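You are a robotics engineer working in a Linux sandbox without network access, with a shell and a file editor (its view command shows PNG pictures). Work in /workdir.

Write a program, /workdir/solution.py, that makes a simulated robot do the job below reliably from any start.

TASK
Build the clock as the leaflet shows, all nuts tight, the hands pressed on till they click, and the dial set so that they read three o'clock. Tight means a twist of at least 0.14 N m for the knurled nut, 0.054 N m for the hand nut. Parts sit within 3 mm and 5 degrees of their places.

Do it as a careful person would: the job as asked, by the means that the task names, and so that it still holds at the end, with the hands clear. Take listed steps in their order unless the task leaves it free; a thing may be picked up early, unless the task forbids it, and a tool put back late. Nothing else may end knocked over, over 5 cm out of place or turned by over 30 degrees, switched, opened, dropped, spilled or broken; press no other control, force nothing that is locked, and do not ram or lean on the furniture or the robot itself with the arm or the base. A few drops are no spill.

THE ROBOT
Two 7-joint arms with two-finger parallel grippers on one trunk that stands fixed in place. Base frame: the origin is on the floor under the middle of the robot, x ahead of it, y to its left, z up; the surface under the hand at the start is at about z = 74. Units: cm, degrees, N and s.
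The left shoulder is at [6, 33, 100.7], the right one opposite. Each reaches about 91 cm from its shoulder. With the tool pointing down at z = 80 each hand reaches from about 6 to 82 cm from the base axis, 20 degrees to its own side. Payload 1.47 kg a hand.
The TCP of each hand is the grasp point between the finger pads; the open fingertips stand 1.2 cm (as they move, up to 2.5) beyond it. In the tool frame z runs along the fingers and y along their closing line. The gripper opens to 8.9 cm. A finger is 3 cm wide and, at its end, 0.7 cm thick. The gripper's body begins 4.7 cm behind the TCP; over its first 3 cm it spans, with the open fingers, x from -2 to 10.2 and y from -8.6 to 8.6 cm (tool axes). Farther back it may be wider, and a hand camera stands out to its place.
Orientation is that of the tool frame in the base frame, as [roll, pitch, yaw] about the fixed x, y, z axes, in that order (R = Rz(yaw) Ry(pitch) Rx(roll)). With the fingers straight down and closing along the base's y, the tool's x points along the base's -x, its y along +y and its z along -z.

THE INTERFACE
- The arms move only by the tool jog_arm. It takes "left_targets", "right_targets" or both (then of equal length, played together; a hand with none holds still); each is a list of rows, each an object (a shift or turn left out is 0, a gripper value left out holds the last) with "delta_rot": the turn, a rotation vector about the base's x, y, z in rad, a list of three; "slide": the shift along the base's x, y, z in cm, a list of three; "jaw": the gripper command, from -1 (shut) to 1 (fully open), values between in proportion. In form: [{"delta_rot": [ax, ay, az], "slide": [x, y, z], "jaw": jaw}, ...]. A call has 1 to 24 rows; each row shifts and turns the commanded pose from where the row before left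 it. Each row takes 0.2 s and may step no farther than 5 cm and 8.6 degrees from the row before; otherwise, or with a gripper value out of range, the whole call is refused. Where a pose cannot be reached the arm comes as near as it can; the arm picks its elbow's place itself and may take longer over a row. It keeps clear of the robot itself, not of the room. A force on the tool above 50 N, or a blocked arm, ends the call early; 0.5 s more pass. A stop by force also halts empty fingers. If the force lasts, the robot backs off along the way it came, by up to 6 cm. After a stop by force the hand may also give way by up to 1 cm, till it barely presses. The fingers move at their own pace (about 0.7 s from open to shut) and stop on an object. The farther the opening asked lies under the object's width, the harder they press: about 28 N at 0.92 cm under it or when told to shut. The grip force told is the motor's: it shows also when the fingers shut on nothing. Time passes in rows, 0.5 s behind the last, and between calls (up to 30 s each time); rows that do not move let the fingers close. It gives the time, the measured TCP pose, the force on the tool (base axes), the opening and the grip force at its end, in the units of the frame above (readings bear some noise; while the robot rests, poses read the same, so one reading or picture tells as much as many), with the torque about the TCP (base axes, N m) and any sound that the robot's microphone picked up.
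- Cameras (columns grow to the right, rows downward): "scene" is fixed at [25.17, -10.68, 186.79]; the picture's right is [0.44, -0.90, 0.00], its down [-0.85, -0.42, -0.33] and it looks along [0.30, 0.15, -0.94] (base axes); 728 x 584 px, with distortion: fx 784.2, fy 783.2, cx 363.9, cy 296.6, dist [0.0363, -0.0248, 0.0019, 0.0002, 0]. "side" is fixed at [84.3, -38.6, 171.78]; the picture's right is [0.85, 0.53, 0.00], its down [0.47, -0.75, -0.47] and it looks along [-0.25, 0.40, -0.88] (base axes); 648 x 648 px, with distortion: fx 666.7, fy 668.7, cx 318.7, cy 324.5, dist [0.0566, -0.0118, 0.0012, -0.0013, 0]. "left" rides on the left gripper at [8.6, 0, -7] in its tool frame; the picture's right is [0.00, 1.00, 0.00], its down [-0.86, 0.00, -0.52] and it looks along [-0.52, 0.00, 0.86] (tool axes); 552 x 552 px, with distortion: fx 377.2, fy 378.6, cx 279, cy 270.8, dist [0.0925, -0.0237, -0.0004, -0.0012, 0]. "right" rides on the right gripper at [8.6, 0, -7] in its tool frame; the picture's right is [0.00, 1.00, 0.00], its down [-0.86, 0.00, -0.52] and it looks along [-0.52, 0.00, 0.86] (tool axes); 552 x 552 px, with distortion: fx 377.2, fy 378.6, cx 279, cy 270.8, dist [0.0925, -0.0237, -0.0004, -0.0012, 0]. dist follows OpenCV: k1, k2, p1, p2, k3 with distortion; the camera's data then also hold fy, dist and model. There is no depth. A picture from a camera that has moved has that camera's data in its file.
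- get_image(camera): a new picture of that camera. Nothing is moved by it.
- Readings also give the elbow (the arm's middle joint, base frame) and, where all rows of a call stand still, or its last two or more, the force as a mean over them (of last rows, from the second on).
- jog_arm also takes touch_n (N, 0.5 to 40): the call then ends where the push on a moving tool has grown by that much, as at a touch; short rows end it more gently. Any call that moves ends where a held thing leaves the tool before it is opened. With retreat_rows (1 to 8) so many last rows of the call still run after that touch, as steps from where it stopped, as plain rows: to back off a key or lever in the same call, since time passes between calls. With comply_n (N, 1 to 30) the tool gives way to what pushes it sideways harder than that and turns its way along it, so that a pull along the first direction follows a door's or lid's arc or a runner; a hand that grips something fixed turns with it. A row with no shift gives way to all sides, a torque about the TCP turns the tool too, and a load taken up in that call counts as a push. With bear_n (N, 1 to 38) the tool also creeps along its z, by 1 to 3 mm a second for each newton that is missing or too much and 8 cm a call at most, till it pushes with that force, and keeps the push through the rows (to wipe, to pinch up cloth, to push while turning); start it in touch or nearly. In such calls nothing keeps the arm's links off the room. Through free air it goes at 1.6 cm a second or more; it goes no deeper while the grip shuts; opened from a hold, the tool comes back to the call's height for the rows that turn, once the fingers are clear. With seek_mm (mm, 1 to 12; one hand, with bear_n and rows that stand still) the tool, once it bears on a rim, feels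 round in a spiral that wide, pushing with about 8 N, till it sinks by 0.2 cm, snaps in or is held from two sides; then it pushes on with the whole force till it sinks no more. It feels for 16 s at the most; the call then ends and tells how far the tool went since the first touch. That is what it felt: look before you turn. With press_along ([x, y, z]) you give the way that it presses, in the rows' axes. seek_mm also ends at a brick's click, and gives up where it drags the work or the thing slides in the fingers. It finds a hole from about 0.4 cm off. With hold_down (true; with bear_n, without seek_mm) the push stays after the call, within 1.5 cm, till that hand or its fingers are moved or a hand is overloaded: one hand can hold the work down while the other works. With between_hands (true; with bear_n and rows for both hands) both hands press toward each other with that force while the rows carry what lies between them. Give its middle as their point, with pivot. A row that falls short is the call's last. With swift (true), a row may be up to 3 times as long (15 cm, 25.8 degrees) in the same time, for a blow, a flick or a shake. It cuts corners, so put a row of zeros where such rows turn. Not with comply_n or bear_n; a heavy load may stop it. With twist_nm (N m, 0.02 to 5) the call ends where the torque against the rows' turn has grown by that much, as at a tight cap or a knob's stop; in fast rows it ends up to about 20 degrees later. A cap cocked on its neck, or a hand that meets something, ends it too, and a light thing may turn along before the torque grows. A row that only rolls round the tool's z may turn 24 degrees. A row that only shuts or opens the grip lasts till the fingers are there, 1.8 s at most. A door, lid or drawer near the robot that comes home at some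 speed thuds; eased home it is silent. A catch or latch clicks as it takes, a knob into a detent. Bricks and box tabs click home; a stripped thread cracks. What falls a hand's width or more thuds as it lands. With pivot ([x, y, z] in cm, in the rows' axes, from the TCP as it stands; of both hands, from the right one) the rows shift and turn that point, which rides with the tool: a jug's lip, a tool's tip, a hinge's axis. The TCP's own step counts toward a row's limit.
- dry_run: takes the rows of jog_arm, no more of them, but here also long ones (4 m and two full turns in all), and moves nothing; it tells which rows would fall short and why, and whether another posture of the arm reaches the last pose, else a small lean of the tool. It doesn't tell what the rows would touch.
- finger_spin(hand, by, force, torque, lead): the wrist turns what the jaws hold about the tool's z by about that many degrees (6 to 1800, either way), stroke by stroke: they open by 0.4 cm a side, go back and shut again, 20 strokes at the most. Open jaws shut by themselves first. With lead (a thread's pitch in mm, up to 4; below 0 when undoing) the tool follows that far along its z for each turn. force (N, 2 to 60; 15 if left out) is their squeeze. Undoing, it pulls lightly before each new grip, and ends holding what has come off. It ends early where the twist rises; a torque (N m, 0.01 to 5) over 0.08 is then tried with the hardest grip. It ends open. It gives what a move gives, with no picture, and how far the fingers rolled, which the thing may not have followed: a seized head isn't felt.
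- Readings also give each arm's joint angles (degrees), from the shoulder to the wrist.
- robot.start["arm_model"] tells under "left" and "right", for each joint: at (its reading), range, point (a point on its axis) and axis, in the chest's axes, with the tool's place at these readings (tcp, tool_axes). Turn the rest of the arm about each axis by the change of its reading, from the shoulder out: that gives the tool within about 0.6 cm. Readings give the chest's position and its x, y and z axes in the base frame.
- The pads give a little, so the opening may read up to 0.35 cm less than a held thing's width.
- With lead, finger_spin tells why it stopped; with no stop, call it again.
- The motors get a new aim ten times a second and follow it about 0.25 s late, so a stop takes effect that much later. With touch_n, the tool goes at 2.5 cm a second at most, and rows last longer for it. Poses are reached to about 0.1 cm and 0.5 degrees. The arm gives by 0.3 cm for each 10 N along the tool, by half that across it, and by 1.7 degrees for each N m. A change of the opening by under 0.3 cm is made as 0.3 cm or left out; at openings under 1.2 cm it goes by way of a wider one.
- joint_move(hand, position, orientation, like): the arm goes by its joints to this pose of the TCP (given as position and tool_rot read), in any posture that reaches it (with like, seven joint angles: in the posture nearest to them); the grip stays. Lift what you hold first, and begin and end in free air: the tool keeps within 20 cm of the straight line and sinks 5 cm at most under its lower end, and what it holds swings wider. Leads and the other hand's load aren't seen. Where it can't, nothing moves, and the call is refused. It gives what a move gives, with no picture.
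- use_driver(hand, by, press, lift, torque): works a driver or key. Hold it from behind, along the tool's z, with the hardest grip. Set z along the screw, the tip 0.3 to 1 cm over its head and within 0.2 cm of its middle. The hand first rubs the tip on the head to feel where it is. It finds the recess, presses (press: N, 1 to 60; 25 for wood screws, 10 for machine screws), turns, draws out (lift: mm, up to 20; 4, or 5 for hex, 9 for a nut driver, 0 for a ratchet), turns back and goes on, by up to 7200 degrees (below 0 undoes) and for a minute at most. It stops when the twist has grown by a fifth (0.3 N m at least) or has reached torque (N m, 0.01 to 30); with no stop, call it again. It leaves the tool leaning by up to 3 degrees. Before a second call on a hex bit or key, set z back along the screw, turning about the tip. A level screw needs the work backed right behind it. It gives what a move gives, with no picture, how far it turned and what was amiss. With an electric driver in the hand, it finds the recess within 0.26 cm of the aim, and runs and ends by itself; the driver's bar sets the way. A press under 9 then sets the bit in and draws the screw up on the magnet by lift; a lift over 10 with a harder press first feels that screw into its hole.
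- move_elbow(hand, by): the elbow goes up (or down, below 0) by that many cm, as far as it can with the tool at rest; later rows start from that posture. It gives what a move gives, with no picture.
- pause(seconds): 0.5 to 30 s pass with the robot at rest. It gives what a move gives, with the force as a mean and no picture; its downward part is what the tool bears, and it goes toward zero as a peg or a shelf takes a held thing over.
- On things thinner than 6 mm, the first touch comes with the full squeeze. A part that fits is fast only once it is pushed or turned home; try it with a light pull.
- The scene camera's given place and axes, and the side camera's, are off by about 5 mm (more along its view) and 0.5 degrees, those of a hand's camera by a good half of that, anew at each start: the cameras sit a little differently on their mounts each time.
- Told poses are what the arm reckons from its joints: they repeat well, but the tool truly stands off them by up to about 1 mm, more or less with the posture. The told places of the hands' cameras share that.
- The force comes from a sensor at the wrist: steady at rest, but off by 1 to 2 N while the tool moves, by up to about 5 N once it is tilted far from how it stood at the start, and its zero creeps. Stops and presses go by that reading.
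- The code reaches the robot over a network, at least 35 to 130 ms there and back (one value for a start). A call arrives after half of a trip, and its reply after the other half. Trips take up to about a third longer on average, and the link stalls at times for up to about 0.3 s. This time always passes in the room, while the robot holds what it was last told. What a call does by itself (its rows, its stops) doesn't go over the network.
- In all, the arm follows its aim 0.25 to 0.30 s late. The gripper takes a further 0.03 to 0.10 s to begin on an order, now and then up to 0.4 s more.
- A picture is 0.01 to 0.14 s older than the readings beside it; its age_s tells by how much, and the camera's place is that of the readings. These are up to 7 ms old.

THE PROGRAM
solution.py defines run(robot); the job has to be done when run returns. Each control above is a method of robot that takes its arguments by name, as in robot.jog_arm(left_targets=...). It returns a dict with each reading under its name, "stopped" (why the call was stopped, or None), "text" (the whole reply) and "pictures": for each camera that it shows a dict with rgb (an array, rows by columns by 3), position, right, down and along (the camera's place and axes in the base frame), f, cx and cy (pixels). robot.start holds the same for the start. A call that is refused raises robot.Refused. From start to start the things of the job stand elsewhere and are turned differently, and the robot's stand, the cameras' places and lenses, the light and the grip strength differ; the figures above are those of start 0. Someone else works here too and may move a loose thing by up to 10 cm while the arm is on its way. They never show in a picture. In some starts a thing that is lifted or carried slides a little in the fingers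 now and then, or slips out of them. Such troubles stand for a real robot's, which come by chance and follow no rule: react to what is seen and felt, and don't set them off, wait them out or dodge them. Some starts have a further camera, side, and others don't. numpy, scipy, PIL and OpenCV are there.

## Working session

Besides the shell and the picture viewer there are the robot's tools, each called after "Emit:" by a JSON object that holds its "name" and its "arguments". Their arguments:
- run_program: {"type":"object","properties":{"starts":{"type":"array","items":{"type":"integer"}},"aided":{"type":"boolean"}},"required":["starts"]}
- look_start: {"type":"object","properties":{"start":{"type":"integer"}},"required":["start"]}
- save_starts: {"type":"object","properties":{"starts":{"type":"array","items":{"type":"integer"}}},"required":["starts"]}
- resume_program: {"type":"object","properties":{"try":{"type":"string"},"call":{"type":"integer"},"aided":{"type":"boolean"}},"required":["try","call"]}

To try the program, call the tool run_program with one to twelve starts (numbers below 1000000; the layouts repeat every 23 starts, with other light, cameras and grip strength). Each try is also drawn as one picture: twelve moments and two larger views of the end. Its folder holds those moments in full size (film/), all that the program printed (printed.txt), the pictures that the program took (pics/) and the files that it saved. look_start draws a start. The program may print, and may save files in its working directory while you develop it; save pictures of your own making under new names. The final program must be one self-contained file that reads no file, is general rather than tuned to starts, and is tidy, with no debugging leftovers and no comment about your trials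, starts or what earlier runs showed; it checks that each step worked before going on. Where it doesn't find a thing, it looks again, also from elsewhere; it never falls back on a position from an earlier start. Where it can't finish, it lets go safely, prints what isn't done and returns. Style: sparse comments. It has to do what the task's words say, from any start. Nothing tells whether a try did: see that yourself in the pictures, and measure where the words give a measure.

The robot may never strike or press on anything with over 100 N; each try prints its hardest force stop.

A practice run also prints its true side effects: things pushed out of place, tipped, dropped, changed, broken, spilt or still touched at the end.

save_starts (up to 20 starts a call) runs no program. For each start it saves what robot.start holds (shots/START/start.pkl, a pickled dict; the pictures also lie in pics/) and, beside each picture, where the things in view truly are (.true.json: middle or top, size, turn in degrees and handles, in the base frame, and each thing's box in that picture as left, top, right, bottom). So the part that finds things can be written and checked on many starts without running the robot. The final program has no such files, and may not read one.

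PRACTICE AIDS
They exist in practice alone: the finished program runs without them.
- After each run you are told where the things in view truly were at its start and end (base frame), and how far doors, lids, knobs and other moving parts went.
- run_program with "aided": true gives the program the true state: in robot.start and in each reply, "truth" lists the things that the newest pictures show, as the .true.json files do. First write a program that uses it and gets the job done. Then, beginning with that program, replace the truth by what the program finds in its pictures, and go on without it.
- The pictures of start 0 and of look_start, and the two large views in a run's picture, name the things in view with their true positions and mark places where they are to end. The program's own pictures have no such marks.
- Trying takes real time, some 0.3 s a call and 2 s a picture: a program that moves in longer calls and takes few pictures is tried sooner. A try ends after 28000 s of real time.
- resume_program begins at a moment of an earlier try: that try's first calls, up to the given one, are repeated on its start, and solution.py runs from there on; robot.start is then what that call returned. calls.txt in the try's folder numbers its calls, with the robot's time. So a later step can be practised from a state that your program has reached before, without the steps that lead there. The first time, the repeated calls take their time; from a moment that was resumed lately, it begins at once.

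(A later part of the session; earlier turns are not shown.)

View /workdir/view/a.png

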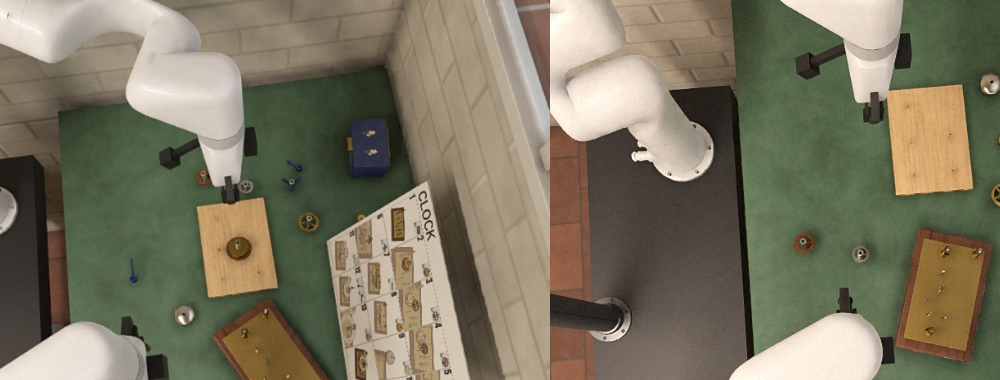

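```bash
cd /workdir; ls; ls dev dev/src; wc -l dev/src/*; cat dev/build.sh; cat dev/hook.py; cat dev/reports.py; cat dev/cfg.json
```

```text
dev
pics
runs
shots
solution.py
start0
view
dev:
__pycache__
bell.pkl
build.sh
c1.py
c2.py
c3.py
cal.pkl
cal0.pkl
cal1.pkl
cal20r.pkl
cam.py
cfg.json
clock.py
col.pkl
collect.py
data.py
ed.py
eng0.py
g.sh
hook.py
kin.py
leaf.py
lib0.py
lv.py
m1.py
m2.py
m3.py
m4.py
o1.txt
o2.txt
old
q.py
q2.py
reports.py
rv.py
sheet.py
src
stock
t1.py
t2.py
t3.py
t4.py
t5.py
t6.py
t7.py
t8.py
t9.py
tr.sh
truth.py
ts.py
vt.py
x1.py
x2.py

dev/src:
a_base.py
b_shapes.py
c_vision.py
d_find.py
e_arm.py
f_plan.py
g_job.py
   84 dev/src/a_base.py
  296 dev/src/b_shapes.py
  242 dev/src/c_vision.py
  346 dev/src/d_find.py
  181 dev/src/e_arm.py
  174 dev/src/f_plan.py
  589 dev/src/g_job.py
 1912 total
#!/bin/bash
# build.sh [dev]: concatenates src/*.py into dev/clock.py and solution.py
cd /workdir/dev; cat src/*.py > clock.py
if [ "$1" = dev ]; then cat clock.py hook.py > ../solution.py; elif [ "$1" = final ]; then cp clock.py ../solution.py; fi


# ================================================================ development hook
import pickle, time, traceback, json, os, resource
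CFG = json.load(open('/workdir/dev/cfg.json'))
np.set_printoptions(precision=2, suppress=True, linewidth=200)
_NAME = {'clock plinth': 'plinth', 'wheel board': 'board', 'spring barrel': 'barrel', 'clock anchor': 'anchor', 'clock bell': 'bell'}
_T = open('trace.txt', 'w', buffering=1)
_S = dict(n=0, t=0, truth=[], pics=0, depth=0, all=[])
_print = print
def note(*a): _print(*a, file=_T)
def print(*a):
    note('##', *a)
    if not str(a[0]).startswith(('fitted', '  ')): _print('[%d %.0fs]' % (_S['n'], _S['t']), *a)

class Proxy:
    def __init__(s, robot, start): s.r, s.start, s.Refused = robot, start, robot.Refused
    def __getattr__(s, name):
        def call(**k):
            try: r = getattr(s.r, name)(**k)
            except s.Refused as e:
                note('   .refused', name, e); raise
            _S['n'] += 1; _S['t'] = r.get('t', _S['t'])
            if name == 'get_image':
                _S['pics'] += 1; _S['truth'] = [t for t in r.get('truth') or [] if 'centre' in t]; _S['all'] += _S['truth']
                p = r['pictures'][k['camera']]; p['n'] = _S['n']
                pickle.dump((dict(p, rgb=cv2.imencode('.png', p['rgb'])[1]), _S['truth'], {q: v for q, v in r.items() if q not in ('pictures', 'truth', 'text')}), open('p%04d.pkl' % _S['n'], 'wb'))
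                note('   .%d pic %s' % (_S['n'], k['camera']))
                return r
            h = k.get('hand') or ('left' if 'left_targets' in k else 'right')
            rows = k.get(h + '_targets', [])
            o = {q: (np.round(v, 1).tolist() if isinstance(v, list) else v) for q, v in k.items() if q not in ('hand', h + '_targets', 'orientation', 'position', 'like', 'press_along')}
            note('   .%d %.0fs %s %s%d %s p%s F%s w%.2f J%s %s %s' % (_S['n'], _S['t'], name[:5], h[0], len(rows), o or '', np.array(r[h + '_position']), np.array(r[h + '_force']).round(1), r[h + '_opening'],
                 np.array(r[h + '_joint angles']).round().astype(int).tolist(), 'STOP ' + r['stopped'] if r['stopped'] else '', 'HEARD ' + str(r['heard']) if r.get('heard') else ''))
            if name == 'finger_spin' or 'seek_mm' in k: note('    ', {q: v for q, v in r.items() if q not in ('text', 'pictures', 'truth', 't', 'stopped') and not q.startswith(('left', 'right', 'chest'))})
            return r
        return call

def versus(kind, pose, pool=None):
    sh = SHAPES[kind]; c = (sh.cloud.min(0) + sh.cloud.max(0)) / 2; p = apply(pose, c)
    C = [t for t in (pool or _S['truth']) if _NAME.get(t['name'], t['name']) == kind]
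    o = '%s at %s y%.0f t%.0f' % (kind, pose[:3, 3], heading(pose), tilt(pose))
    if not C: return o
    t = min(C[::-1], key=lambda t: np.linalg.norm(p - t['centre']))
    return o + ' | err %s y%.1f true tilt %s foot %s' % (p - t['centre'], wrap(heading(pose) - t['yaw'], sh.period) if sh.period else 0, t['tilt'], t['foot_top_z'][0])

def after(cls, name, report):
    old = getattr(cls, name)
    def new(self, *a, **k):
        t0 = time.process_time(); out = old(self, *a, **k)
        note('%s(%.1fs):' % (name, time.process_time() - t0), report(self, out, *a, **k)); return out
    setattr(cls, name, new)

exec(open('/workdir/dev/reports.py').read())

def snapshot(job):
    robots = [a.robot for a in job.arms]
    for a in job.arms: a.robot = None; a.reply = {k: v for k, v in a.reply.items() if k not in ('pictures',)}
    pickle.dump({k: ([dict(a.__dict__, held=None) for a in v] if k == 'arms' else plain(v)) for k, v in job.__dict__.items()}, open('state%d.pkl' % _S['n'], 'wb'))
    for a, r in zip(job.arms, robots): a.robot = r
def plain(v):
    if isinstance(v, list): return [plain(x) for x in v]
    if isinstance(v, (Thing, Step, Ground)): return ('@', type(v).__name__, {k: plain(x) for k, x in v.__dict__.items()})
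    return v
def unplain(v):
    if isinstance(v, list): return [unplain(x) for x in v]
    if isinstance(v, tuple) and v and isinstance(v[0], str) and v[0] == '@':
        o = object.__new__(globals()[v[1]]); o.__dict__.update({k: unplain(x) for k, x in v[2].items()}); return o
    return v
_perform = Job.perform
def perform(self, step):
    note('\n=== %s (call %d, %.0fs, cpu %.0f)' % (step.kind, _S['n'], _S['t'], time.process_time())); snapshot(self)
    if len(STEPS) - len(self.todo) >= CFG.get('until', 99): raise KeyboardInterrupt
    return _perform(self, step)
Job.perform = perform

def run(robot):
    try:
        if 'arm_model' in robot.start and not CFG.get('state'): job = Job(Proxy(robot, robot.start))
        else:
            st = pickle.load(open('/workdir/runs/' + CFG['state'], 'rb')); job = object.__new__(Job); px = Proxy(robot, robot.start)
            _S['n'] = int(CFG['state'].split('state')[1][:-4])
            job.__dict__.update({k: unplain(v) for k, v in st.items()}); job.arms = [object.__new__(Arm) for _ in range(2)]
            job.todo = STEPS[-len(job.todo):]
            for a, d in zip(job.arms, st['arms']): a.__dict__.update(d); a.robot = px
        job.build()
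    except KeyboardInterrupt: pass
    except Exception:
        note(traceback.format_exc()); _print(traceback.format_exc()[-700:])
    _print('calls %d pics %d sim %.0fs cpu %.0fs mem %dMB' % (_S['n'], _S['pics'], _S['t'], time.process_time(), resource.getrusage(0).ru_maxrss / 1024))
after(Job, 'survey', lambda j, o: ''.join('\n   s%.2f ' % t.score + versus(t.kind, t.pose, _S['all']) for t in [j.plinth] + j.loose))
after(Job, 'track_plinth', lambda j, o, arm, views: 'moved %.2f s%.2f ' % (o, j.plinth.score) + versus('plinth', j.plinth.pose))
after(Job, 'track', lambda j, o, t, views: '%s s%.2f ' % (o, t.score) + versus(t.kind, t.pose))
after(Job, 'gauge', lambda j, o, arm, view, *a: 's%.2f inhand %s lean %.1f ' % (arm.held.score, arm.held.pose[:3, 3], 180 - tilt(arm.held.pose)) + versus(arm.held.kind, view.tool @ arm.held.pose))
after(Job, 'plan_pick', lambda j, o, t, step: 'cost %.1f %s pitch %s' % (o[0], o[1] and o[1].side, o[1] and round(180 - tilt(o[2]))))
after(Job, 'inspect', lambda j, o, arm, step, yaw, h: 'None' if o is None else 's%.2f dz %.2f yaw %.1f ' % (o.score, o.pose[2, 3] - h, heading(o.pose)) + versus(o.kind, j.plinth.pose @ o.pose))
after(Job, 'lower', lambda j, o, arm, step, yaw: '%s dz %.2f' % (o, j.height(arm) - step.rest))
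def _re(j, o, arm, view):
    h = arm.held; P = view.tool @ h.pose; W = windows(h.shape, P, [view]); g = grains_for(h.kind, P, W, 1.0)[-3:]
    Q, s = fit(h.shape, P, W, (.2, .05, 0, 0, 0, h.shape.period and 2), g, frame(P[:3, 3], view.tool[:3, :3]))
    return 's%.2f d%s ' % (s, (inverse(view.tool) @ Q - h.pose)[:2, 3]) + versus(h.kind, P)
after(Job, 'recheck', _re)
if CFG.get('nospin'):
    def _screw(self, arm, step): return 0, 'skipped'
    Job.screw = _screw
{"nospin":1}
```

```bash
cd /workdir/dev/src; cat a_base.py b_shapes.py c_vision.py
```

```text
"""Builds the clock kit: finds each part with the hand cameras, fits it, and checks it.

Units are cm, degrees and N. Poses are 4x4 matrices; a part's origin is the middle of its foot.
"""
from copy import copy
from dataclasses import dataclass
from functools import cached_property

import cv2
import numpy as np
from scipy.optimize import linear_sum_assignment
from scipy.spatial import ConvexHull, cKDTree
from scipy.spatial.transform import Rotation

TABLE = 74.0
X, Y, Z = np.eye(3)


# ---------------------------------------------------------------- poses

def frame(position=(0, 0, 0), rotation=None):
    pose = np.eye(4)
    pose[:3, 3] = position
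    if rotation is not None:
        pose[:3, :3] = rotation
    return pose


def shift(x=0.0, y=0.0, z=0.0):
    return frame((x, y, z))


def turn(axis, degrees):
    x, y, z = axis
    cross = np.array([[0, -z, y], [z, 0, -x], [-y, x, 0]])
    angle = np.radians(degrees)
    return frame(rotation=np.eye(3) + np.sin(angle) * cross + (1 - np.cos(angle)) * cross @ cross)


def inverse(pose):
    return frame(-pose[:3, 3] @ pose[:3, :3], pose[:3, :3].T)


def apply(pose, points):
    return np.asarray(points, float) @ pose[:3, :3].T + pose[:3, 3]


def heading(pose):
    return np.degrees(np.arctan2(pose[1, 0] - pose[0, 1], pose[0, 0] + pose[1, 1]))


def tilt(pose):
    return np.degrees(np.arccos(np.clip(pose[2, 2], -1, 1)))


def wrap(degrees, period=360):
    return (degrees + period / 2) % period - period / 2


def apart(a, b):
    return float(np.linalg.norm(a[:3, 3] - b[:3, 3]))


def rotation_between(a, b):
    return Rotation.from_matrix(b[:3, :3] @ a[:3, :3].T).as_rotvec()


def aimed(yaw, pitch=0.0):
    """The tool pointing down with its camera toward yaw; pitch lifts the camera's side."""
    return turn(Z, yaw) @ turn(Y, -pitch) @ turn(X, 180)


def grid(xs, ys):
    return np.stack(np.meshgrid(xs, ys, indexing="ij"), -1).reshape(-1, 2)


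def at_height(points, z):
    return np.c_[points, np.full(len(points), z)]


def span(low, high, step):
    return np.linspace(low, high, max(2, int(np.ceil((high - low) / step)) + 1))


# ---------------------------------------------------------------- shapes

GREEN, STEEL, WOOD, BRASS, MAHOGANY, COPPER, BLUE, DARK = range(8)


class Shape:
    """Edge samples by which a thing is recognised, and surface points that the hand must miss.

    An edge shows when just one of its two faces is turned to the camera. It is judged by the
    change of material across it and, with the share given as shading, by its direction.
    """

    def __init__(self, colour, middle, radius, period=0, grain=0.2):
        self.colour, self.middle, self.radius = colour, np.array(middle, float), radius
        self.period, self.grain, self.reversible = period, grain, False
        self.edges = np.zeros((0, 15), np.float32)
        self.cloud = np.zeros((0, 3))

    @cached_property
    def hull(self):
        return self.cloud[ConvexHull(self.cloud).vertices]

    @cached_property
    def few_edges(self):
        """For a rough search: every other sample, but all those of round walls."""
        wall = self.edges[:, 5] != 0
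        rest = self.edges[~wall][::2].copy()
        rest[:, 13] *= 2
        return np.vstack([self.edges[wall], rest])

    def edge(self, points, tangent, face, other, colour, weight, shading=0.5):
        columns = [np.broadcast_to(c, points.shape) for c in (points, tangent, face, other)]
        extra = np.tile([colour, weight / len(points), shading], (len(points), 1))
        self.edges = np.vstack([self.edges, np.hstack(columns + [extra])]).astype(np.float32)

    def border(self, points, tangent, face, colour, weight, shading=0.5, sideways=False):
        """The edge of a flat face; with sideways, also as it shows when the face is seen edge on."""
        self.edge(points, tangent, Z * face, 0, colour, weight, shading)
        if sideways:
            side = np.cross(tangent, Z * face)
            self.edge(points, tangent, Z * face, 0.55 * side + 0.83 * Z * face, colour, weight, shading)

    def rim(self, radius, z, colour, weight=1.0, at=(0, 0), face=1, inner=False, count=20, **manner):
        out = spokes(count)
        tangent = np.cross(Z, out) * face * (-1 if inner else 1)
        self.border(out * radius + [*at, z], tangent, face, colour, weight, **manner)

    def outline(self, corners, z, colour, weight=1.0, step=0.5, face=1, closed=True, **manner):
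        corners = at_height(corners, z)
        sides = list(zip(corners, np.roll(corners, -1, 0)))[:None if closed else -1]
        total = sum(np.linalg.norm(b - a) for a, b in sides)
        for a, b in sides:
            length = np.linalg.norm(b - a)
            count = max(1, round(length / step))
            along = (np.arange(count)[:, None] + 0.5) / count
            self.border(a + along * (b - a), (b - a) / length * face, face, colour, weight * length / total, **manner)

    def wall(self, radius, heights, colour, weight=1.0, at=(0, 0), count=14):
        for z in heights:
            self.edge(spokes(count) * radius + [*at, z], -Z, spokes(count, 0.5), spokes(count, -0.5),
                      colour, weight * count / 2 / len(heights))

    def horizon(self, profile, colour, weight=1.0, count=20):
        """The line on a polished dome below which it mirrors the table."""
        out = spokes(count)
        normals = [(out * rise - Z * run) / np.hypot(run, rise) for run, rise in np.diff(profile, axis=0)]
        mirrors = [2 * normal[:, 2:] * normal - 0.8 * Z for normal in normals]
        for (radius, z), above, below in zip(profile[1:], mirrors[1:], mirrors):
            self.edge(out * radius + Z * z, np.cross(Z, out), above, below, colour, weight)

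    def tube(self, radius, bottom, top, at=(0, 0), inner=0.0):
        rings = [(radius, z) for z in span(bottom, top, 0.4)]
        rings += [(r, top) for r in np.arange(inner, radius - 0.2, 0.45)]
        self.cloud = np.vstack([self.cloud] + [spokes(int(r * 18) + 1) * r + [*at, z] for r, z in rings])

    def slab(self, xs, ys, top, step=0.4, pose=np.eye(4)):
        points = grid(span(*xs, step), span(*ys, step))
        self.cloud = np.vstack([self.cloud, apply(pose, at_height(points, top))])


def spokes(count, phase=0.0):
    angle = (np.arange(count) + phase) * 2 * np.pi / count
    return np.c_[np.cos(angle), np.sin(angle), np.zeros(count)]


def rectangle(x, y):
    return [(-x, -y), (x, -y), (x, y), (-x, y)]


def mirrored(side):
    return [(x, -y) for x, y in side] + [(x, y) for x, y in side[::-1] if y]


def add_hub(shape, above, below, pinion=0.615):
    shape.rim(0.615, 4.2, STEEL, 0.8, count=12, sideways=True)
    shape.rim(0.27, 4.2, DARK, 0.8, count=8)
    shape.wall(0.615, span(above + 0.3, 3.9, 0.7), STEEL, 0.8 if below else 0.3)
    shape.rim(pinion, 0.03, STEEL, 0.6, face=-1, count=12, sideways=True)
    shape.rim(0.27, 0, DARK, 0.5, face=-1, count=8)
    if below:
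        shape.wall(pinion, span(0.3, below - 0.6, 0.7), STEEL, 0.45 * (below - 0.6))
    shape.tube(0.615, 0, 4.2)
    shape.tube(pinion, 0, below, inner=pinion)


def wheel(colour, top, inner, outer):
    shape = Shape(colour, (0, 0, top), outer + 0.08)
    add_hub(shape, top, top - 0.3, pinion=0.82)
    for z, face in ((top, 1), (top - 0.3, -1)):
        shape.rim(outer, z, colour, 1.2, face=face, count=24, shading=0.2, sideways=True)
        shape.rim(inner, z, colour, 0.8, face=face, inner=True)
    shape.tube(outer + 0.08, top - 0.3, top)
    return shape


def barrel():
    shape = Shape(BRASS, (0, 0, 1.4), 2.85)
    add_hub(shape, 1.4, 0)
    shape.rim(2.17, 1.4, BRASS, 1.0, count=24, shading=1)
    shape.rim(2.79, 0.58, BRASS, 2.0, count=28, shading=0.2, sideways=True)
    shape.rim(2.79, 0.28, BRASS, 2.0, face=-1, count=28, shading=0.2, sideways=True)
    shape.tube(2.85, 0.28, 0.6, inner=2.3)
    shape.tube(2.15, 0.6, 1.4)
    return shape


def anchor():
    shape = Shape(BLUE, (0, -0.2, 2.4), 2.6, period=360)
    add_hub(shape, 2.95, 2.65)
    for side in (-1, 1):
        arm = turn(Z, -90 + side * 53.6)
        corners = apply(arm, [(x, y, 0) for x, y in mirrored([(0.8, 0.25), (2.32, 0.25), (2.57, 0)])])
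        shape.outline(corners[:, :2], 2.95, BLUE, 0.9, 0.35, closed=False, sideways=True)
        shape.outline(corners[:, :2], 2.65, BLUE, 0.9, 0.35, face=-1, closed=False, sideways=True)
        for z in (2.65, 2.95):
            shape.slab((0.6, 2.5), (-0.25, 0.25), z, pose=arm)
    shape.rim(0.79, 2.95, BLUE, 0.4, count=12, sideways=True)
    shape.rim(0.79, 2.65, BLUE, 0.4, face=-1, count=12, sideways=True)
    shape.tube(0.79, 2.65, 2.95, inner=0.79)
    return shape


def knob(colour, radius, height, hole, period=0):
    shape = Shape(colour, (0, 0, height / 2), radius, period)
    for z, face in ((height, 1), (0, -1)):
        shape.rim(radius, z, colour, 1.2, face=face, count=16, sideways=True)
        shape.rim(hole, z, DARK, 0.8, face=face, count=8)
    shape.wall(radius, (0.3 * height, 0.7 * height), colour, 0.3)
    shape.tube(radius, 0, height)
    shape.reversible = not period
    return shape


def pointer(side, yaw):
    shape = knob(BLUE, 0.72, 1.0, 0.27, period=360)
    corners = apply(turn(Z, yaw), [(x, y, 0) for x, y in mirrored(side)])[:, :2]
    shape.outline(corners, 0.2, BLUE, 2.5, 0.35, closed=False)
    shape.outline(corners, 0, BLUE, 2.5, 0.35, face=-1, closed=False)
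    for z in (0, 0.2):
        shape.slab((0.7, side[-1][0]), (-0.2, 0.2), z, pose=turn(Z, yaw))
    shape.radius = side[-1][0]
    return shape


def bell():
    shape = Shape(STEEL, (0, 0, 1.0), 2.35)
    angles = np.radians(np.linspace(0, 80, 10))
    shape.horizon(np.c_[np.cos(angles), np.sin(angles)] ** 0.7 * (2.45, 1.82), STEEL, 1.5)
    shape.rim(0.33, 1.8, DARK, 1.0, count=12)
    shape.rim(2.3, 0, STEEL, 1.0, face=-1)
    for radius, bottom, top in ((2.35, 0, 0.6), (1.9, 0.6, 1.2), (1.3, 1.2, 1.8)):
        shape.tube(radius, bottom, top, inner=max(0.0, 2 * radius - 2.6))
    return shape


PEGS = [(4.55, 1.2), (-4.55, -1.2)]
PILLARS = [(7.81, -1.5), (-7.81, -1.5)]
BELL_PILLAR = (-8.81, 4.51)
CENTRE_PIN = (0, -1.5)
PINS = {"barrel": (-3.51, -1.5), "centre wheel": CENTRE_PIN, "copper wheel": (2.2, -3.5),
        "escape wheel": (4.7, -2.41), "anchor": (4.7, 0.51)}


def plate():
    shape = Shape(BRASS, (0, 0, 0.4), 9.6, period=180, grain=0.4)
    shape.outline(rectangle(9.2, 2.69), 0.4, BRASS, 3.0, 0.7)
    shape.rim(0.7, 1.7, BRASS, 0.4, count=12)
    shape.rim(0.32, 1.7, DARK, 0.5, count=8)
    for x, _ in PILLARS:
        shape.rim(0.36, 0.4, BRASS, 0.25, at=(x, 0), inner=True, count=8)
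    for peg in PEGS:
        shape.rim(0.44, 1.2, BRASS, 0.2, at=peg, count=8, shading=1)
        shape.tube(0.44, 0.4, 1.7, at=peg)
    shape.slab((-9.2, 9.2), (-2.7, 2.7), 0.4)
    shape.slab((-9.2, 9.2), (-2.7, 2.7), 0, step=20)
    shape.tube(0.7, 0.4, 1.7)
    return shape


def ring():
    shape = Shape(STEEL, (0, 0, 0.3), 5.85, period=360, grain=0.4)
    shape.rim(5.82, 0.3, STEEL, 1.5, count=48)
    shape.rim(3.58, 0.3, STEEL, 1.0, inner=True, count=32)
    for peg in PEGS:
        shape.rim(0.24, 0.3, DARK, 0.35, at=peg, count=8)
    shape.tube(5.85, 0, 0.3, inner=3.6)
    return shape


def plinth():
    shape = Shape(BRASS, (0, 0, 2.45), 14.2, period=360, grain=0.7)
    shape.outline(rectangle(9.965, 6.069), 2.45, BRASS, 4.0, 0.6)
    shape.slab((-12, 12), (-7.5, 7.5), 2.45, step=0.6)
    shape.slab((-12, 12), (-7.5, 7.5), 0, step=3)
    for at, shoulder in ((PILLARS[0], 6.8), (PILLARS[1], 6.8), (BELL_PILLAR, 6.1)):
        shape.rim(0.7, shoulder, BRASS, 0.2, at, count=10)
        shape.wall(0.54, (3.8, 4.6, 5.4), BRASS, 0.15, at)
        shape.wall(0.29, (shoulder + 0.7, shoulder + 1.2), STEEL, 0.15, at)
        shape.tube(0.7, 2.5, shoulder, at)
        shape.tube(0.3, shoulder, shoulder + 1.6, at)
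    for at in PINS.values():
        shape.tube(0.24, 2.5, 11.5 if at == CENTRE_PIN else 6.6, at)
    return shape


def board():
    shape = Shape(WOOD, (0, 0, 1.0), 13.5, period=180, grain=0.7)
    shape.outline(rectangle(11, 7.8), 1.0, WOOD, 1.0, 0.8)
    shape.slab((-11, 11), (-7.8, 7.8), 1.0, step=0.5)
    shape.slab((-11, 11), (-7.8, 7.8), 0, step=3)
    for peg in grid((-7, 0, 7), (-4, 4)):
        shape.tube(0.2, 1.0, 2.4, peg)
    return shape


SHAPES = {
    "plinth": plinth(), "board": board(), "front plate": plate(), "chapter ring": ring(),
    "barrel": barrel(), "centre wheel": wheel(BRASS, 1.95, 1.75, 2.28),
    "copper wheel": wheel(COPPER, 2.4, 1.46, 1.96), "escape wheel": wheel(STEEL, 2.92, 1.16, 1.66),
    "anchor": anchor(), "bell": bell(),
    "minute hand": pointer([(0.7, 0.23), (4.9, 0.12), (5.4, 0)], 90),
    "hour hand": pointer([(0.7, 0.18), (2.25, 0.18), (2.66, 0.56), (3.8, 0)], 0),
    "knurled nut": knob(BRASS, 1.09, 1.2, 0.32), "hand nut": knob(STEEL, 0.85, 1.08, 0.27),
}


# ---------------------------------------------------------------- the gripper

OPEN = 8.89


def tip(opening):
    """How far the fingertips stand beyond the TCP."""
    return np.sqrt(5.5 ** 2 - (opening / 2 - 0.9) ** 2) - 3.03


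def finger_boxes(opening):
    """Corners (low, high) in the tool frame."""
    end, face = tip(opening), opening / 2
    one = np.array([[(-1.58, face, end - 3.9), (1.58, face + 0.71, end)],
                    [(-0.9, face + 0.7, end - 3.9), (0.9, face + 1.35, end - 0.9)],
                    [(-1.9, face + 0.3, end - 5.2), (1.9, face + 2.4, end - 3.2)],
                    [(-1.9, face + 0.2, -4.7), (1.9, max(5.2, face + 4.1), end - 4.6)]])
    other = one.copy()
    other[:, :, 1] = -one[:, ::-1, 1]
    return np.vstack([one, other])


BODY_BOXES = np.array([[(-2.2, -5.5, -7.7), (2.2, 5.5, -4.7)],
                       [(2.0, -2.3, -10.5), (10.6, 2.3, -4.7)],
                       [(-5.2, -5.5, -14.0), (4.5, 5.5, -7.7)],
                       [(-5.5, -5.5, -27.0), (5.5, 5.5, -14.0)]])
PALM_BOX = np.array([[(-2.2, -5.5, -6.0), (2.4, 5.5, -4.1)]])


def corners_of(boxes):
    picks = np.array([[i >> 2, i >> 1 & 1, i & 1] for i in range(8)])
    return boxes[:, picks, np.arange(3)]


def open_fingers():
    """The outline that the open fingers show to the hand's own camera."""
    shape = Shape(DARK, (0, 0, 0), 5.0)
    face = OPEN / 2
    lines = [((1.585, face + 0.704, -0.2), (1.585, face + 0.704, 0.77), 12),
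             ((1.435, face + 0.6, 1.12), (1.435, face + 0.3, 1.12), 4),
             ((1.1, face, 1.051), (-1.1, face, 1.051), 14),
             ((-1.451, face, 0.65), (-1.451, face, -2.15), 20)]
    for side in (1, -1):
        for a, b, count in lines:
            points = np.linspace(a, b, count) * [1, side, 1]
            along = (points[-1] - points[0]) / np.linalg.norm(points[-1] - points[0])
            shape.edge(points, along * side, -Z, 0, DARK, count)
    return shape


# ---------------------------------------------------------------- pictures

# Each material's run of (log R/G, log B/G), counted from the colour of the table's green top.
CHROMA = {GREEN: [(-0.1, -0.05), (0.07, 0.07)], STEEL: [(0.17, 0.28), (0.3, 0.06)],
          WOOD: [(0.35, -0.02), (0.45, -0.12)], BRASS: [(0.38, -0.38), (0.5, -0.58), (0.8, -0.9)],
          MAHOGANY: [(0.4, 0.16), (0.66, -0.06)], COPPER: [(0.6, -0.2), (0.9, -0.38)],
          BLUE: [(-0.02, 0.48), (-0.15, 0.95)]}
CAMERA = frame((8.63, 0, -7.01)) @ turn(Y, -31.13) @ turn(Z, 90)


def colour_table():
    cells = grid(np.arange(256), np.arange(256)) / 80 - 1.6
    runs = [np.vstack([np.linspace(a, b, 12) for a, b in zip(run, run[1:])]) for run in CHROMA.values()]
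    gaps = np.stack([np.min([np.sum((cells - c) ** 2, 1) for c in run], 0) for run in runs], -1)
    likeness = np.exp(-(gaps - gaps.min(1, keepdims=True)) / (2 * 0.085 ** 2))
    return (255 * likeness / likeness.sum(1, keepdims=True)).astype(np.uint8).reshape(256, 256, -1)


COLOURS = colour_table()


def table_colour(pictures):
    logs = np.log(np.vstack([p["rgb"][:330:5, ::5].reshape(-1, 3) for p in pictures]) + 8.0)
    chroma = logs[:, ::2] - logs[:, 1:2]
    green = chroma[(chroma[:, 0] < -0.03) & (chroma[:, 1] < 0)]
    return np.median(green, 0) if len(green) else np.zeros(2)


def slopes(image):
    image = cv2.GaussianBlur(image, (0, 0), 0.7)
    return cv2.Sobel(image, cv2.CV_32F, 1, 0) / 8, cv2.Sobel(image, cv2.CV_32F, 0, 1) / 8


def packed(*layers):
    return np.clip(np.dstack(layers) * 127 + 128.5, 1, 255).astype(np.uint8)


def told_camera(picture):
    left, _, right = np.linalg.svd(np.array([picture[k] for k in ("right", "down", "along")], float).T)
    return frame(picture["position"], left @ right)


class View:
    """An undistorted hand camera picture with its material and edge maps at several scales."""

    def __init__(self, picture, mount, green, opening, side=None):
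        self.lens = np.array([[picture["f"], 0, picture["cx"]],
                              [0, picture.get("fy", picture["f"]), picture["cy"]], [0, 0, 1]], float)
        self.size = picture["rgb"].shape[1::-1]
        where = cv2.initUndistortRectifyMap(self.lens, np.array(picture.get("dist", np.zeros(5)), float),
                                            None, self.lens, self.size, cv2.CV_32FC1)
        self.rgb = cv2.remap(np.ascontiguousarray(picture["rgb"]), *where, cv2.INTER_CUBIC,
                             borderMode=cv2.BORDER_REPLICATE)
        self.tool = told_camera(picture) @ inverse(CAMERA)
        self.pose = self.tool @ mount
        self.matrix = self.lens @ inverse(self.pose)[:3]
        self.green, self.side, self.levels = green, side, {}
        self.clear = np.zeros(self.rgb.shape[:2], np.uint8)
        self.clear[3:-3, 3:-3] = 255
        self.clear[(np.min(where, 0) < 2) | (where[0] > self.size[0] - 3) | (where[1] > self.size[1] - 3)] = 0
        if opening is not None:
            self.clear = self.without(apply(self.tool, corners_of(np.vstack([finger_boxes(opening), PALM_BOX])))).clear

    def pixels(self, points):
        image = np.asarray(points) @ self.matrix[:, :3].T + self.matrix[:, 3]
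        return image[..., :2] / np.maximum(image[..., 2:], 0.5)

    def without(self, clouds):
        """The same picture with the outlines of these clouds left out."""
        hidden = np.zeros_like(self.clear)
        for cloud in clouds:
            cv2.fillConvexPoly(hidden, cv2.convexHull(np.clip(self.pixels(cloud), -3000, 3000).astype(np.int32)), 255)
        part = copy(self)
        part.clear, part.levels = self.clear & ~cv2.dilate(hidden, np.ones((5, 5), np.uint8)), {}
        return part

    def window(self, point, radius):
        """The part of the picture round a point, or None if that is out of sight."""
        outline = self.pixels(point + spokes(12) @ self.pose[:3, :3].T * radius)
        low = np.clip(outline.min(0) - 12, 0, self.size).astype(int)
        high = np.clip(outline.max(0) + 12, 0, self.size).astype(int)
        if (high - low).min() < 32:
            return None
        part = copy(self)
        part.rgb, part.clear = (image[low[1]:high[1], low[0]:high[0]] for image in (self.rgb, self.clear))
        part.matrix = self.matrix - np.outer([*low, 0], self.matrix[2])
        part.size, part.levels = tuple(high - low), {}
        return part

    def level_for(self, point, grain):
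        scale = self.lens[0, 0] / np.linalg.norm(self.pose[:3, 3] - point)
        return int(np.clip(round(np.log2(grain * scale)), 0, 4))

    def materials(self, level):
        logs = np.log(cv2.GaussianBlur(self.rgb.astype(np.float32), (0, 0), 0.6) + 8)
        cell = np.clip((logs[..., ::2] - logs[..., 1:2] - self.green + 1.6) * 80 + 0.5, 0, 255).astype(np.uint8)
        shares = COLOURS[cell[..., 0], cell[..., 1]]
        glare = np.clip((self.rgb[..., 1] - 205.0) * 10, 0, 255).astype(np.uint8)
        for metal in (STEEL, BRASS, COPPER):
            shares[..., metal] = np.maximum(shares[..., metal], glare)
        for _ in range(level):
            shares = cv2.pyrDown(shares)
        return shares

    def maps(self, level):
        """Edge directions with the clear mask, and the stacked slopes of all materials."""
        if level not in self.levels:
            image, clear = self.rgb.astype(np.float32), self.clear
            for _ in range(level):
                image, clear = cv2.pyrDown(image), cv2.pyrDown(clear)
            dx, dy = slopes(np.sqrt(image + 4))
            xx, yy, xy = (dx * dx).sum(2), (dy * dy).sum(2), (dx * dy).sum(2)
            energy = 0.5 * (xx + yy) + cv2.GaussianBlur(xx + yy, (0, 0), 2.0) + 0.12
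            edges = packed((xx - yy) / energy, 2 * xy / energy, (clear > 160) * 1.0)
            shares = self.materials(level)
            layers = [packed(*slopes(shares[..., i] * np.float32(3.2 / 255))) for i in range(DARK)]
            dx, dy = slopes(np.log(image.max(2) + 8) * -4.5)
            length = np.maximum(1, 0.6 + 0.4 * np.hypot(dx, dy) * 1.6)
            self.levels[level] = edges, np.vstack(layers + [packed(dx / length, dy / length)]), shares
        return self.levels[level]

    def indices(self, points, level):
        last = (np.array(self.size) - 1) // 2 ** level
        return np.clip(np.round(self.pixels(points) / 2 ** level), 0, last).astype(int).T

    def shares_at(self, points, level):
        """The materials that show at these points, and whether each point is in sight."""
        edges, _, shares = self.maps(level)
        u, v = self.indices(points, level)
        return shares[v, u] / 255, edges[v, u, 2] > 128

    def colours_at(self, points):
        u, v = self.indices(points, 0)
        return self.rgb[v, u][self.clear[v, u] > 0]


def agreement(shape, poses, views, grain, rough=False):
    """How well the shape's edges lie on like edges of the pictures: about 0 to 1 for each pose."""
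    samples = shape.few_edges if rough else shape.edges
    faces, others = samples[:, 6:9].T, samples[:, 9:12].T
    middles = poses[:, :3, :3] @ shape.middle + poses[:, :3, 3]
    total, weight = np.zeros((2, len(poses)))
    for view in views:
        half = np.array(view.size) / 2
        seen = np.flatnonzero((np.abs(view.pixels(middles) - half) < half + 25 * shape.radius - 20).all(1))
        if not len(seen):
            continue
        level = view.level_for(middles[seen].mean(0), grain)
        edges, atlas, _ = view.maps(level)
        for part in np.array_split(seen, len(seen) * len(samples) // 60000 + 1):
            eye = np.einsum("ni,nij->nj", view.pose[:3, 3] - poses[part, :3, 3], poses[part, :3, :3])
            front = eye.astype(np.float32) @ faces > (faces * samples[:, :3].T).sum(0)
            shows = front ^ (eye.astype(np.float32) @ others > (others * samples[:, :3].T).sum(0))
            used = shows.any(0)
            if not used.any():
                continue
            rows, front, shows = samples[used].T, front[:, used], shows[:, used]
            camera = (view.matrix @ poses[part]).astype(np.float32)
            image, along = camera[:, :, :3] @ rows[:3] + camera[:, :, 3:], camera[:, :, :3] @ rows[3:6]
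            depth = np.maximum(image[:, 2], 0.5)
            u, v = image[:, 0] / depth, image[:, 1] / depth
            du, dv = along[:, 0] - u * along[:, 2], along[:, 1] - v * along[:, 2]
            length = np.hypot(du, dv) + 1e-3
            du, dv, u, v = du / length, dv / length, u / 2 ** level, v / 2 ** level
            edge = cv2.remap(edges, u, v, cv2.INTER_LINEAR, borderValue=(128, 128, 128)) - np.float32(128)
            slope = cv2.remap(atlas, u, v + rows[12] * len(edges), cv2.INTER_LINEAR) - np.float32(128)
            across = edge[..., 0] * (dv * dv - du * du) - edge[..., 1] * 2 * du * dv
            inward = (slope[..., 0] * dv - slope[..., 1] * du) * np.where(front, np.float32(1), np.float32(-1))
            count = shows * (edge[..., 2] > 100) * rows[13] * np.minimum(1, length / view.lens[0, 0])
            total[part] += (count * (inward + rows[14] * (across - inward))).sum(1) / 127
            weight[part] += count.sum(1)
    return total / (weight + 0.25)


def fit(shape, pose, views, spread, grains, axes=None, top=None, trust=0.003, rounds=8, count=64):
    """Climbs to the best pose nearby by repeated sampling, from coarse to fine.

    spread tells how far the pose may be off along and about the axes (cm, degrees); 0 holds
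    that freedom. With top, the shape's lowest point stays at that height.
    """
    axes = frame(apply(pose, shape.middle)) if axes is None else axes
    spread = np.array(spread, float)
    free = np.flatnonzero(spread)

    def poses_for(draws):
        steps = np.zeros((len(draws), 6))
        steps[:, free] = draws * spread[free]
        moves = np.tile(np.eye(4), (len(steps), 1, 1))
        moves[:, :3, :3] = Rotation.from_rotvec(np.radians(steps[:, 3:])).as_matrix()
        moves[:, :3, 3] = steps[:, :3]
        poses = axes @ moves @ (inverse(axes) @ pose)
        if top is not None:
            poses[:, 2, 3] = top - (poses[:, 2, :3] @ shape.hull.T).min(1)
        return poses

    rng = np.random.default_rng(0)
    mean, cover = np.zeros(len(free)), np.eye(len(free))
    unit = np.repeat([1, 57 / max(shape.radius, 1.0)], 3)[free] / spread[free]
    for grain in grains:
        cover = cover + np.diag(np.minimum(0.5, 0.7 * grain * unit) ** 2)
        for _ in range(rounds):
            draws = mean + rng.standard_normal((count, len(free))) @ np.linalg.cholesky(cover).T
            draws[0] = mean
            scores = agreement(shape, poses_for(draws), views, grain) - trust * (draws ** 2).sum(1)
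            best = draws[np.argsort(-scores)[:count // 7]]
            cover = 0.3 * cover + 0.7 * (best - mean).T @ (best - mean) / len(best) + 1e-8 * np.eye(len(free))
            mean = best.mean(0)
    poses = poses_for(mean[None])
    return poses[0], float(agreement(shape, poses, views, grains[-1])[0])


def slide_between(shape, in_hand, before, after):
    """How far a held part has sunk in the fingers between two pictures, and how alike it looks in them."""
    samples = shape.edges[shape.edges[:, 8] >= 0]
    eye = apply(inverse(before.tool @ in_hand), before.pose[:3, 3]) - samples[:, :3]
    samples = samples[((eye * samples[:, 6:9]).sum(1) > 0) ^ ((eye * samples[:, 9:12]).sum(1) > 0)]
    points, weights = apply(in_hand, samples[:, :3]), np.where(samples[:, 12] == DARK, 3, 1) * samples[:, 13]
    around = grid(np.arange(-3, 4), np.arange(-3, 4))

    def pattern(view, sunk):
        where = view.pixels(apply(view.tool, points) - sunk * Z)[:, None] + around
        edges = cv2.remap(view.maps(0)[0], where.astype(np.float32), None, cv2.INTER_LINEAR) / 127 - 1.008
        return edges[..., :2] * (edges[..., 2:] > 0.8) * np.sqrt(weights)[:, None, None]

    reference, slides = pattern(before, 0), np.arange(-0.2, 1.2, 0.025)
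    likeness = [np.sum(reference * now) / np.sqrt(np.sum(reference ** 2) * np.sum(now ** 2) + 1e-6)
                for now in (pattern(after, sunk) for sunk in slides)]
    return float(slides[np.argmax(likeness)]), float(max(likeness))


def camera_mount(pictures, green):
    """Where the camera truly sits on its hand, from the outline of the open fingers."""
    blend = dict(pictures[0], rgb=np.mean([p["rgb"] for p in pictures], 0).astype(np.uint8))
    view = View(blend, CAMERA, green, None)
    shape, axes = open_fingers(), view.tool @ CAMERA
    tool = fit(shape, view.tool, [view], (0.3, 0.3, 0.6, 0, 0, 0), (0.5, 0.25, 0.12), axes, rounds=9, count=128)[0]
    axes = tool @ frame(rotation=CAMERA[:3, :3])
    tool, score = fit(shape, tool, [view], (0.1, 0.1, 0.1, 0.3, 0.3, 0.4), (0.06, 0.03), axes,
                      trust=0.001, rounds=20, count=128)
    return inverse(tool) @ view.pose, score
```

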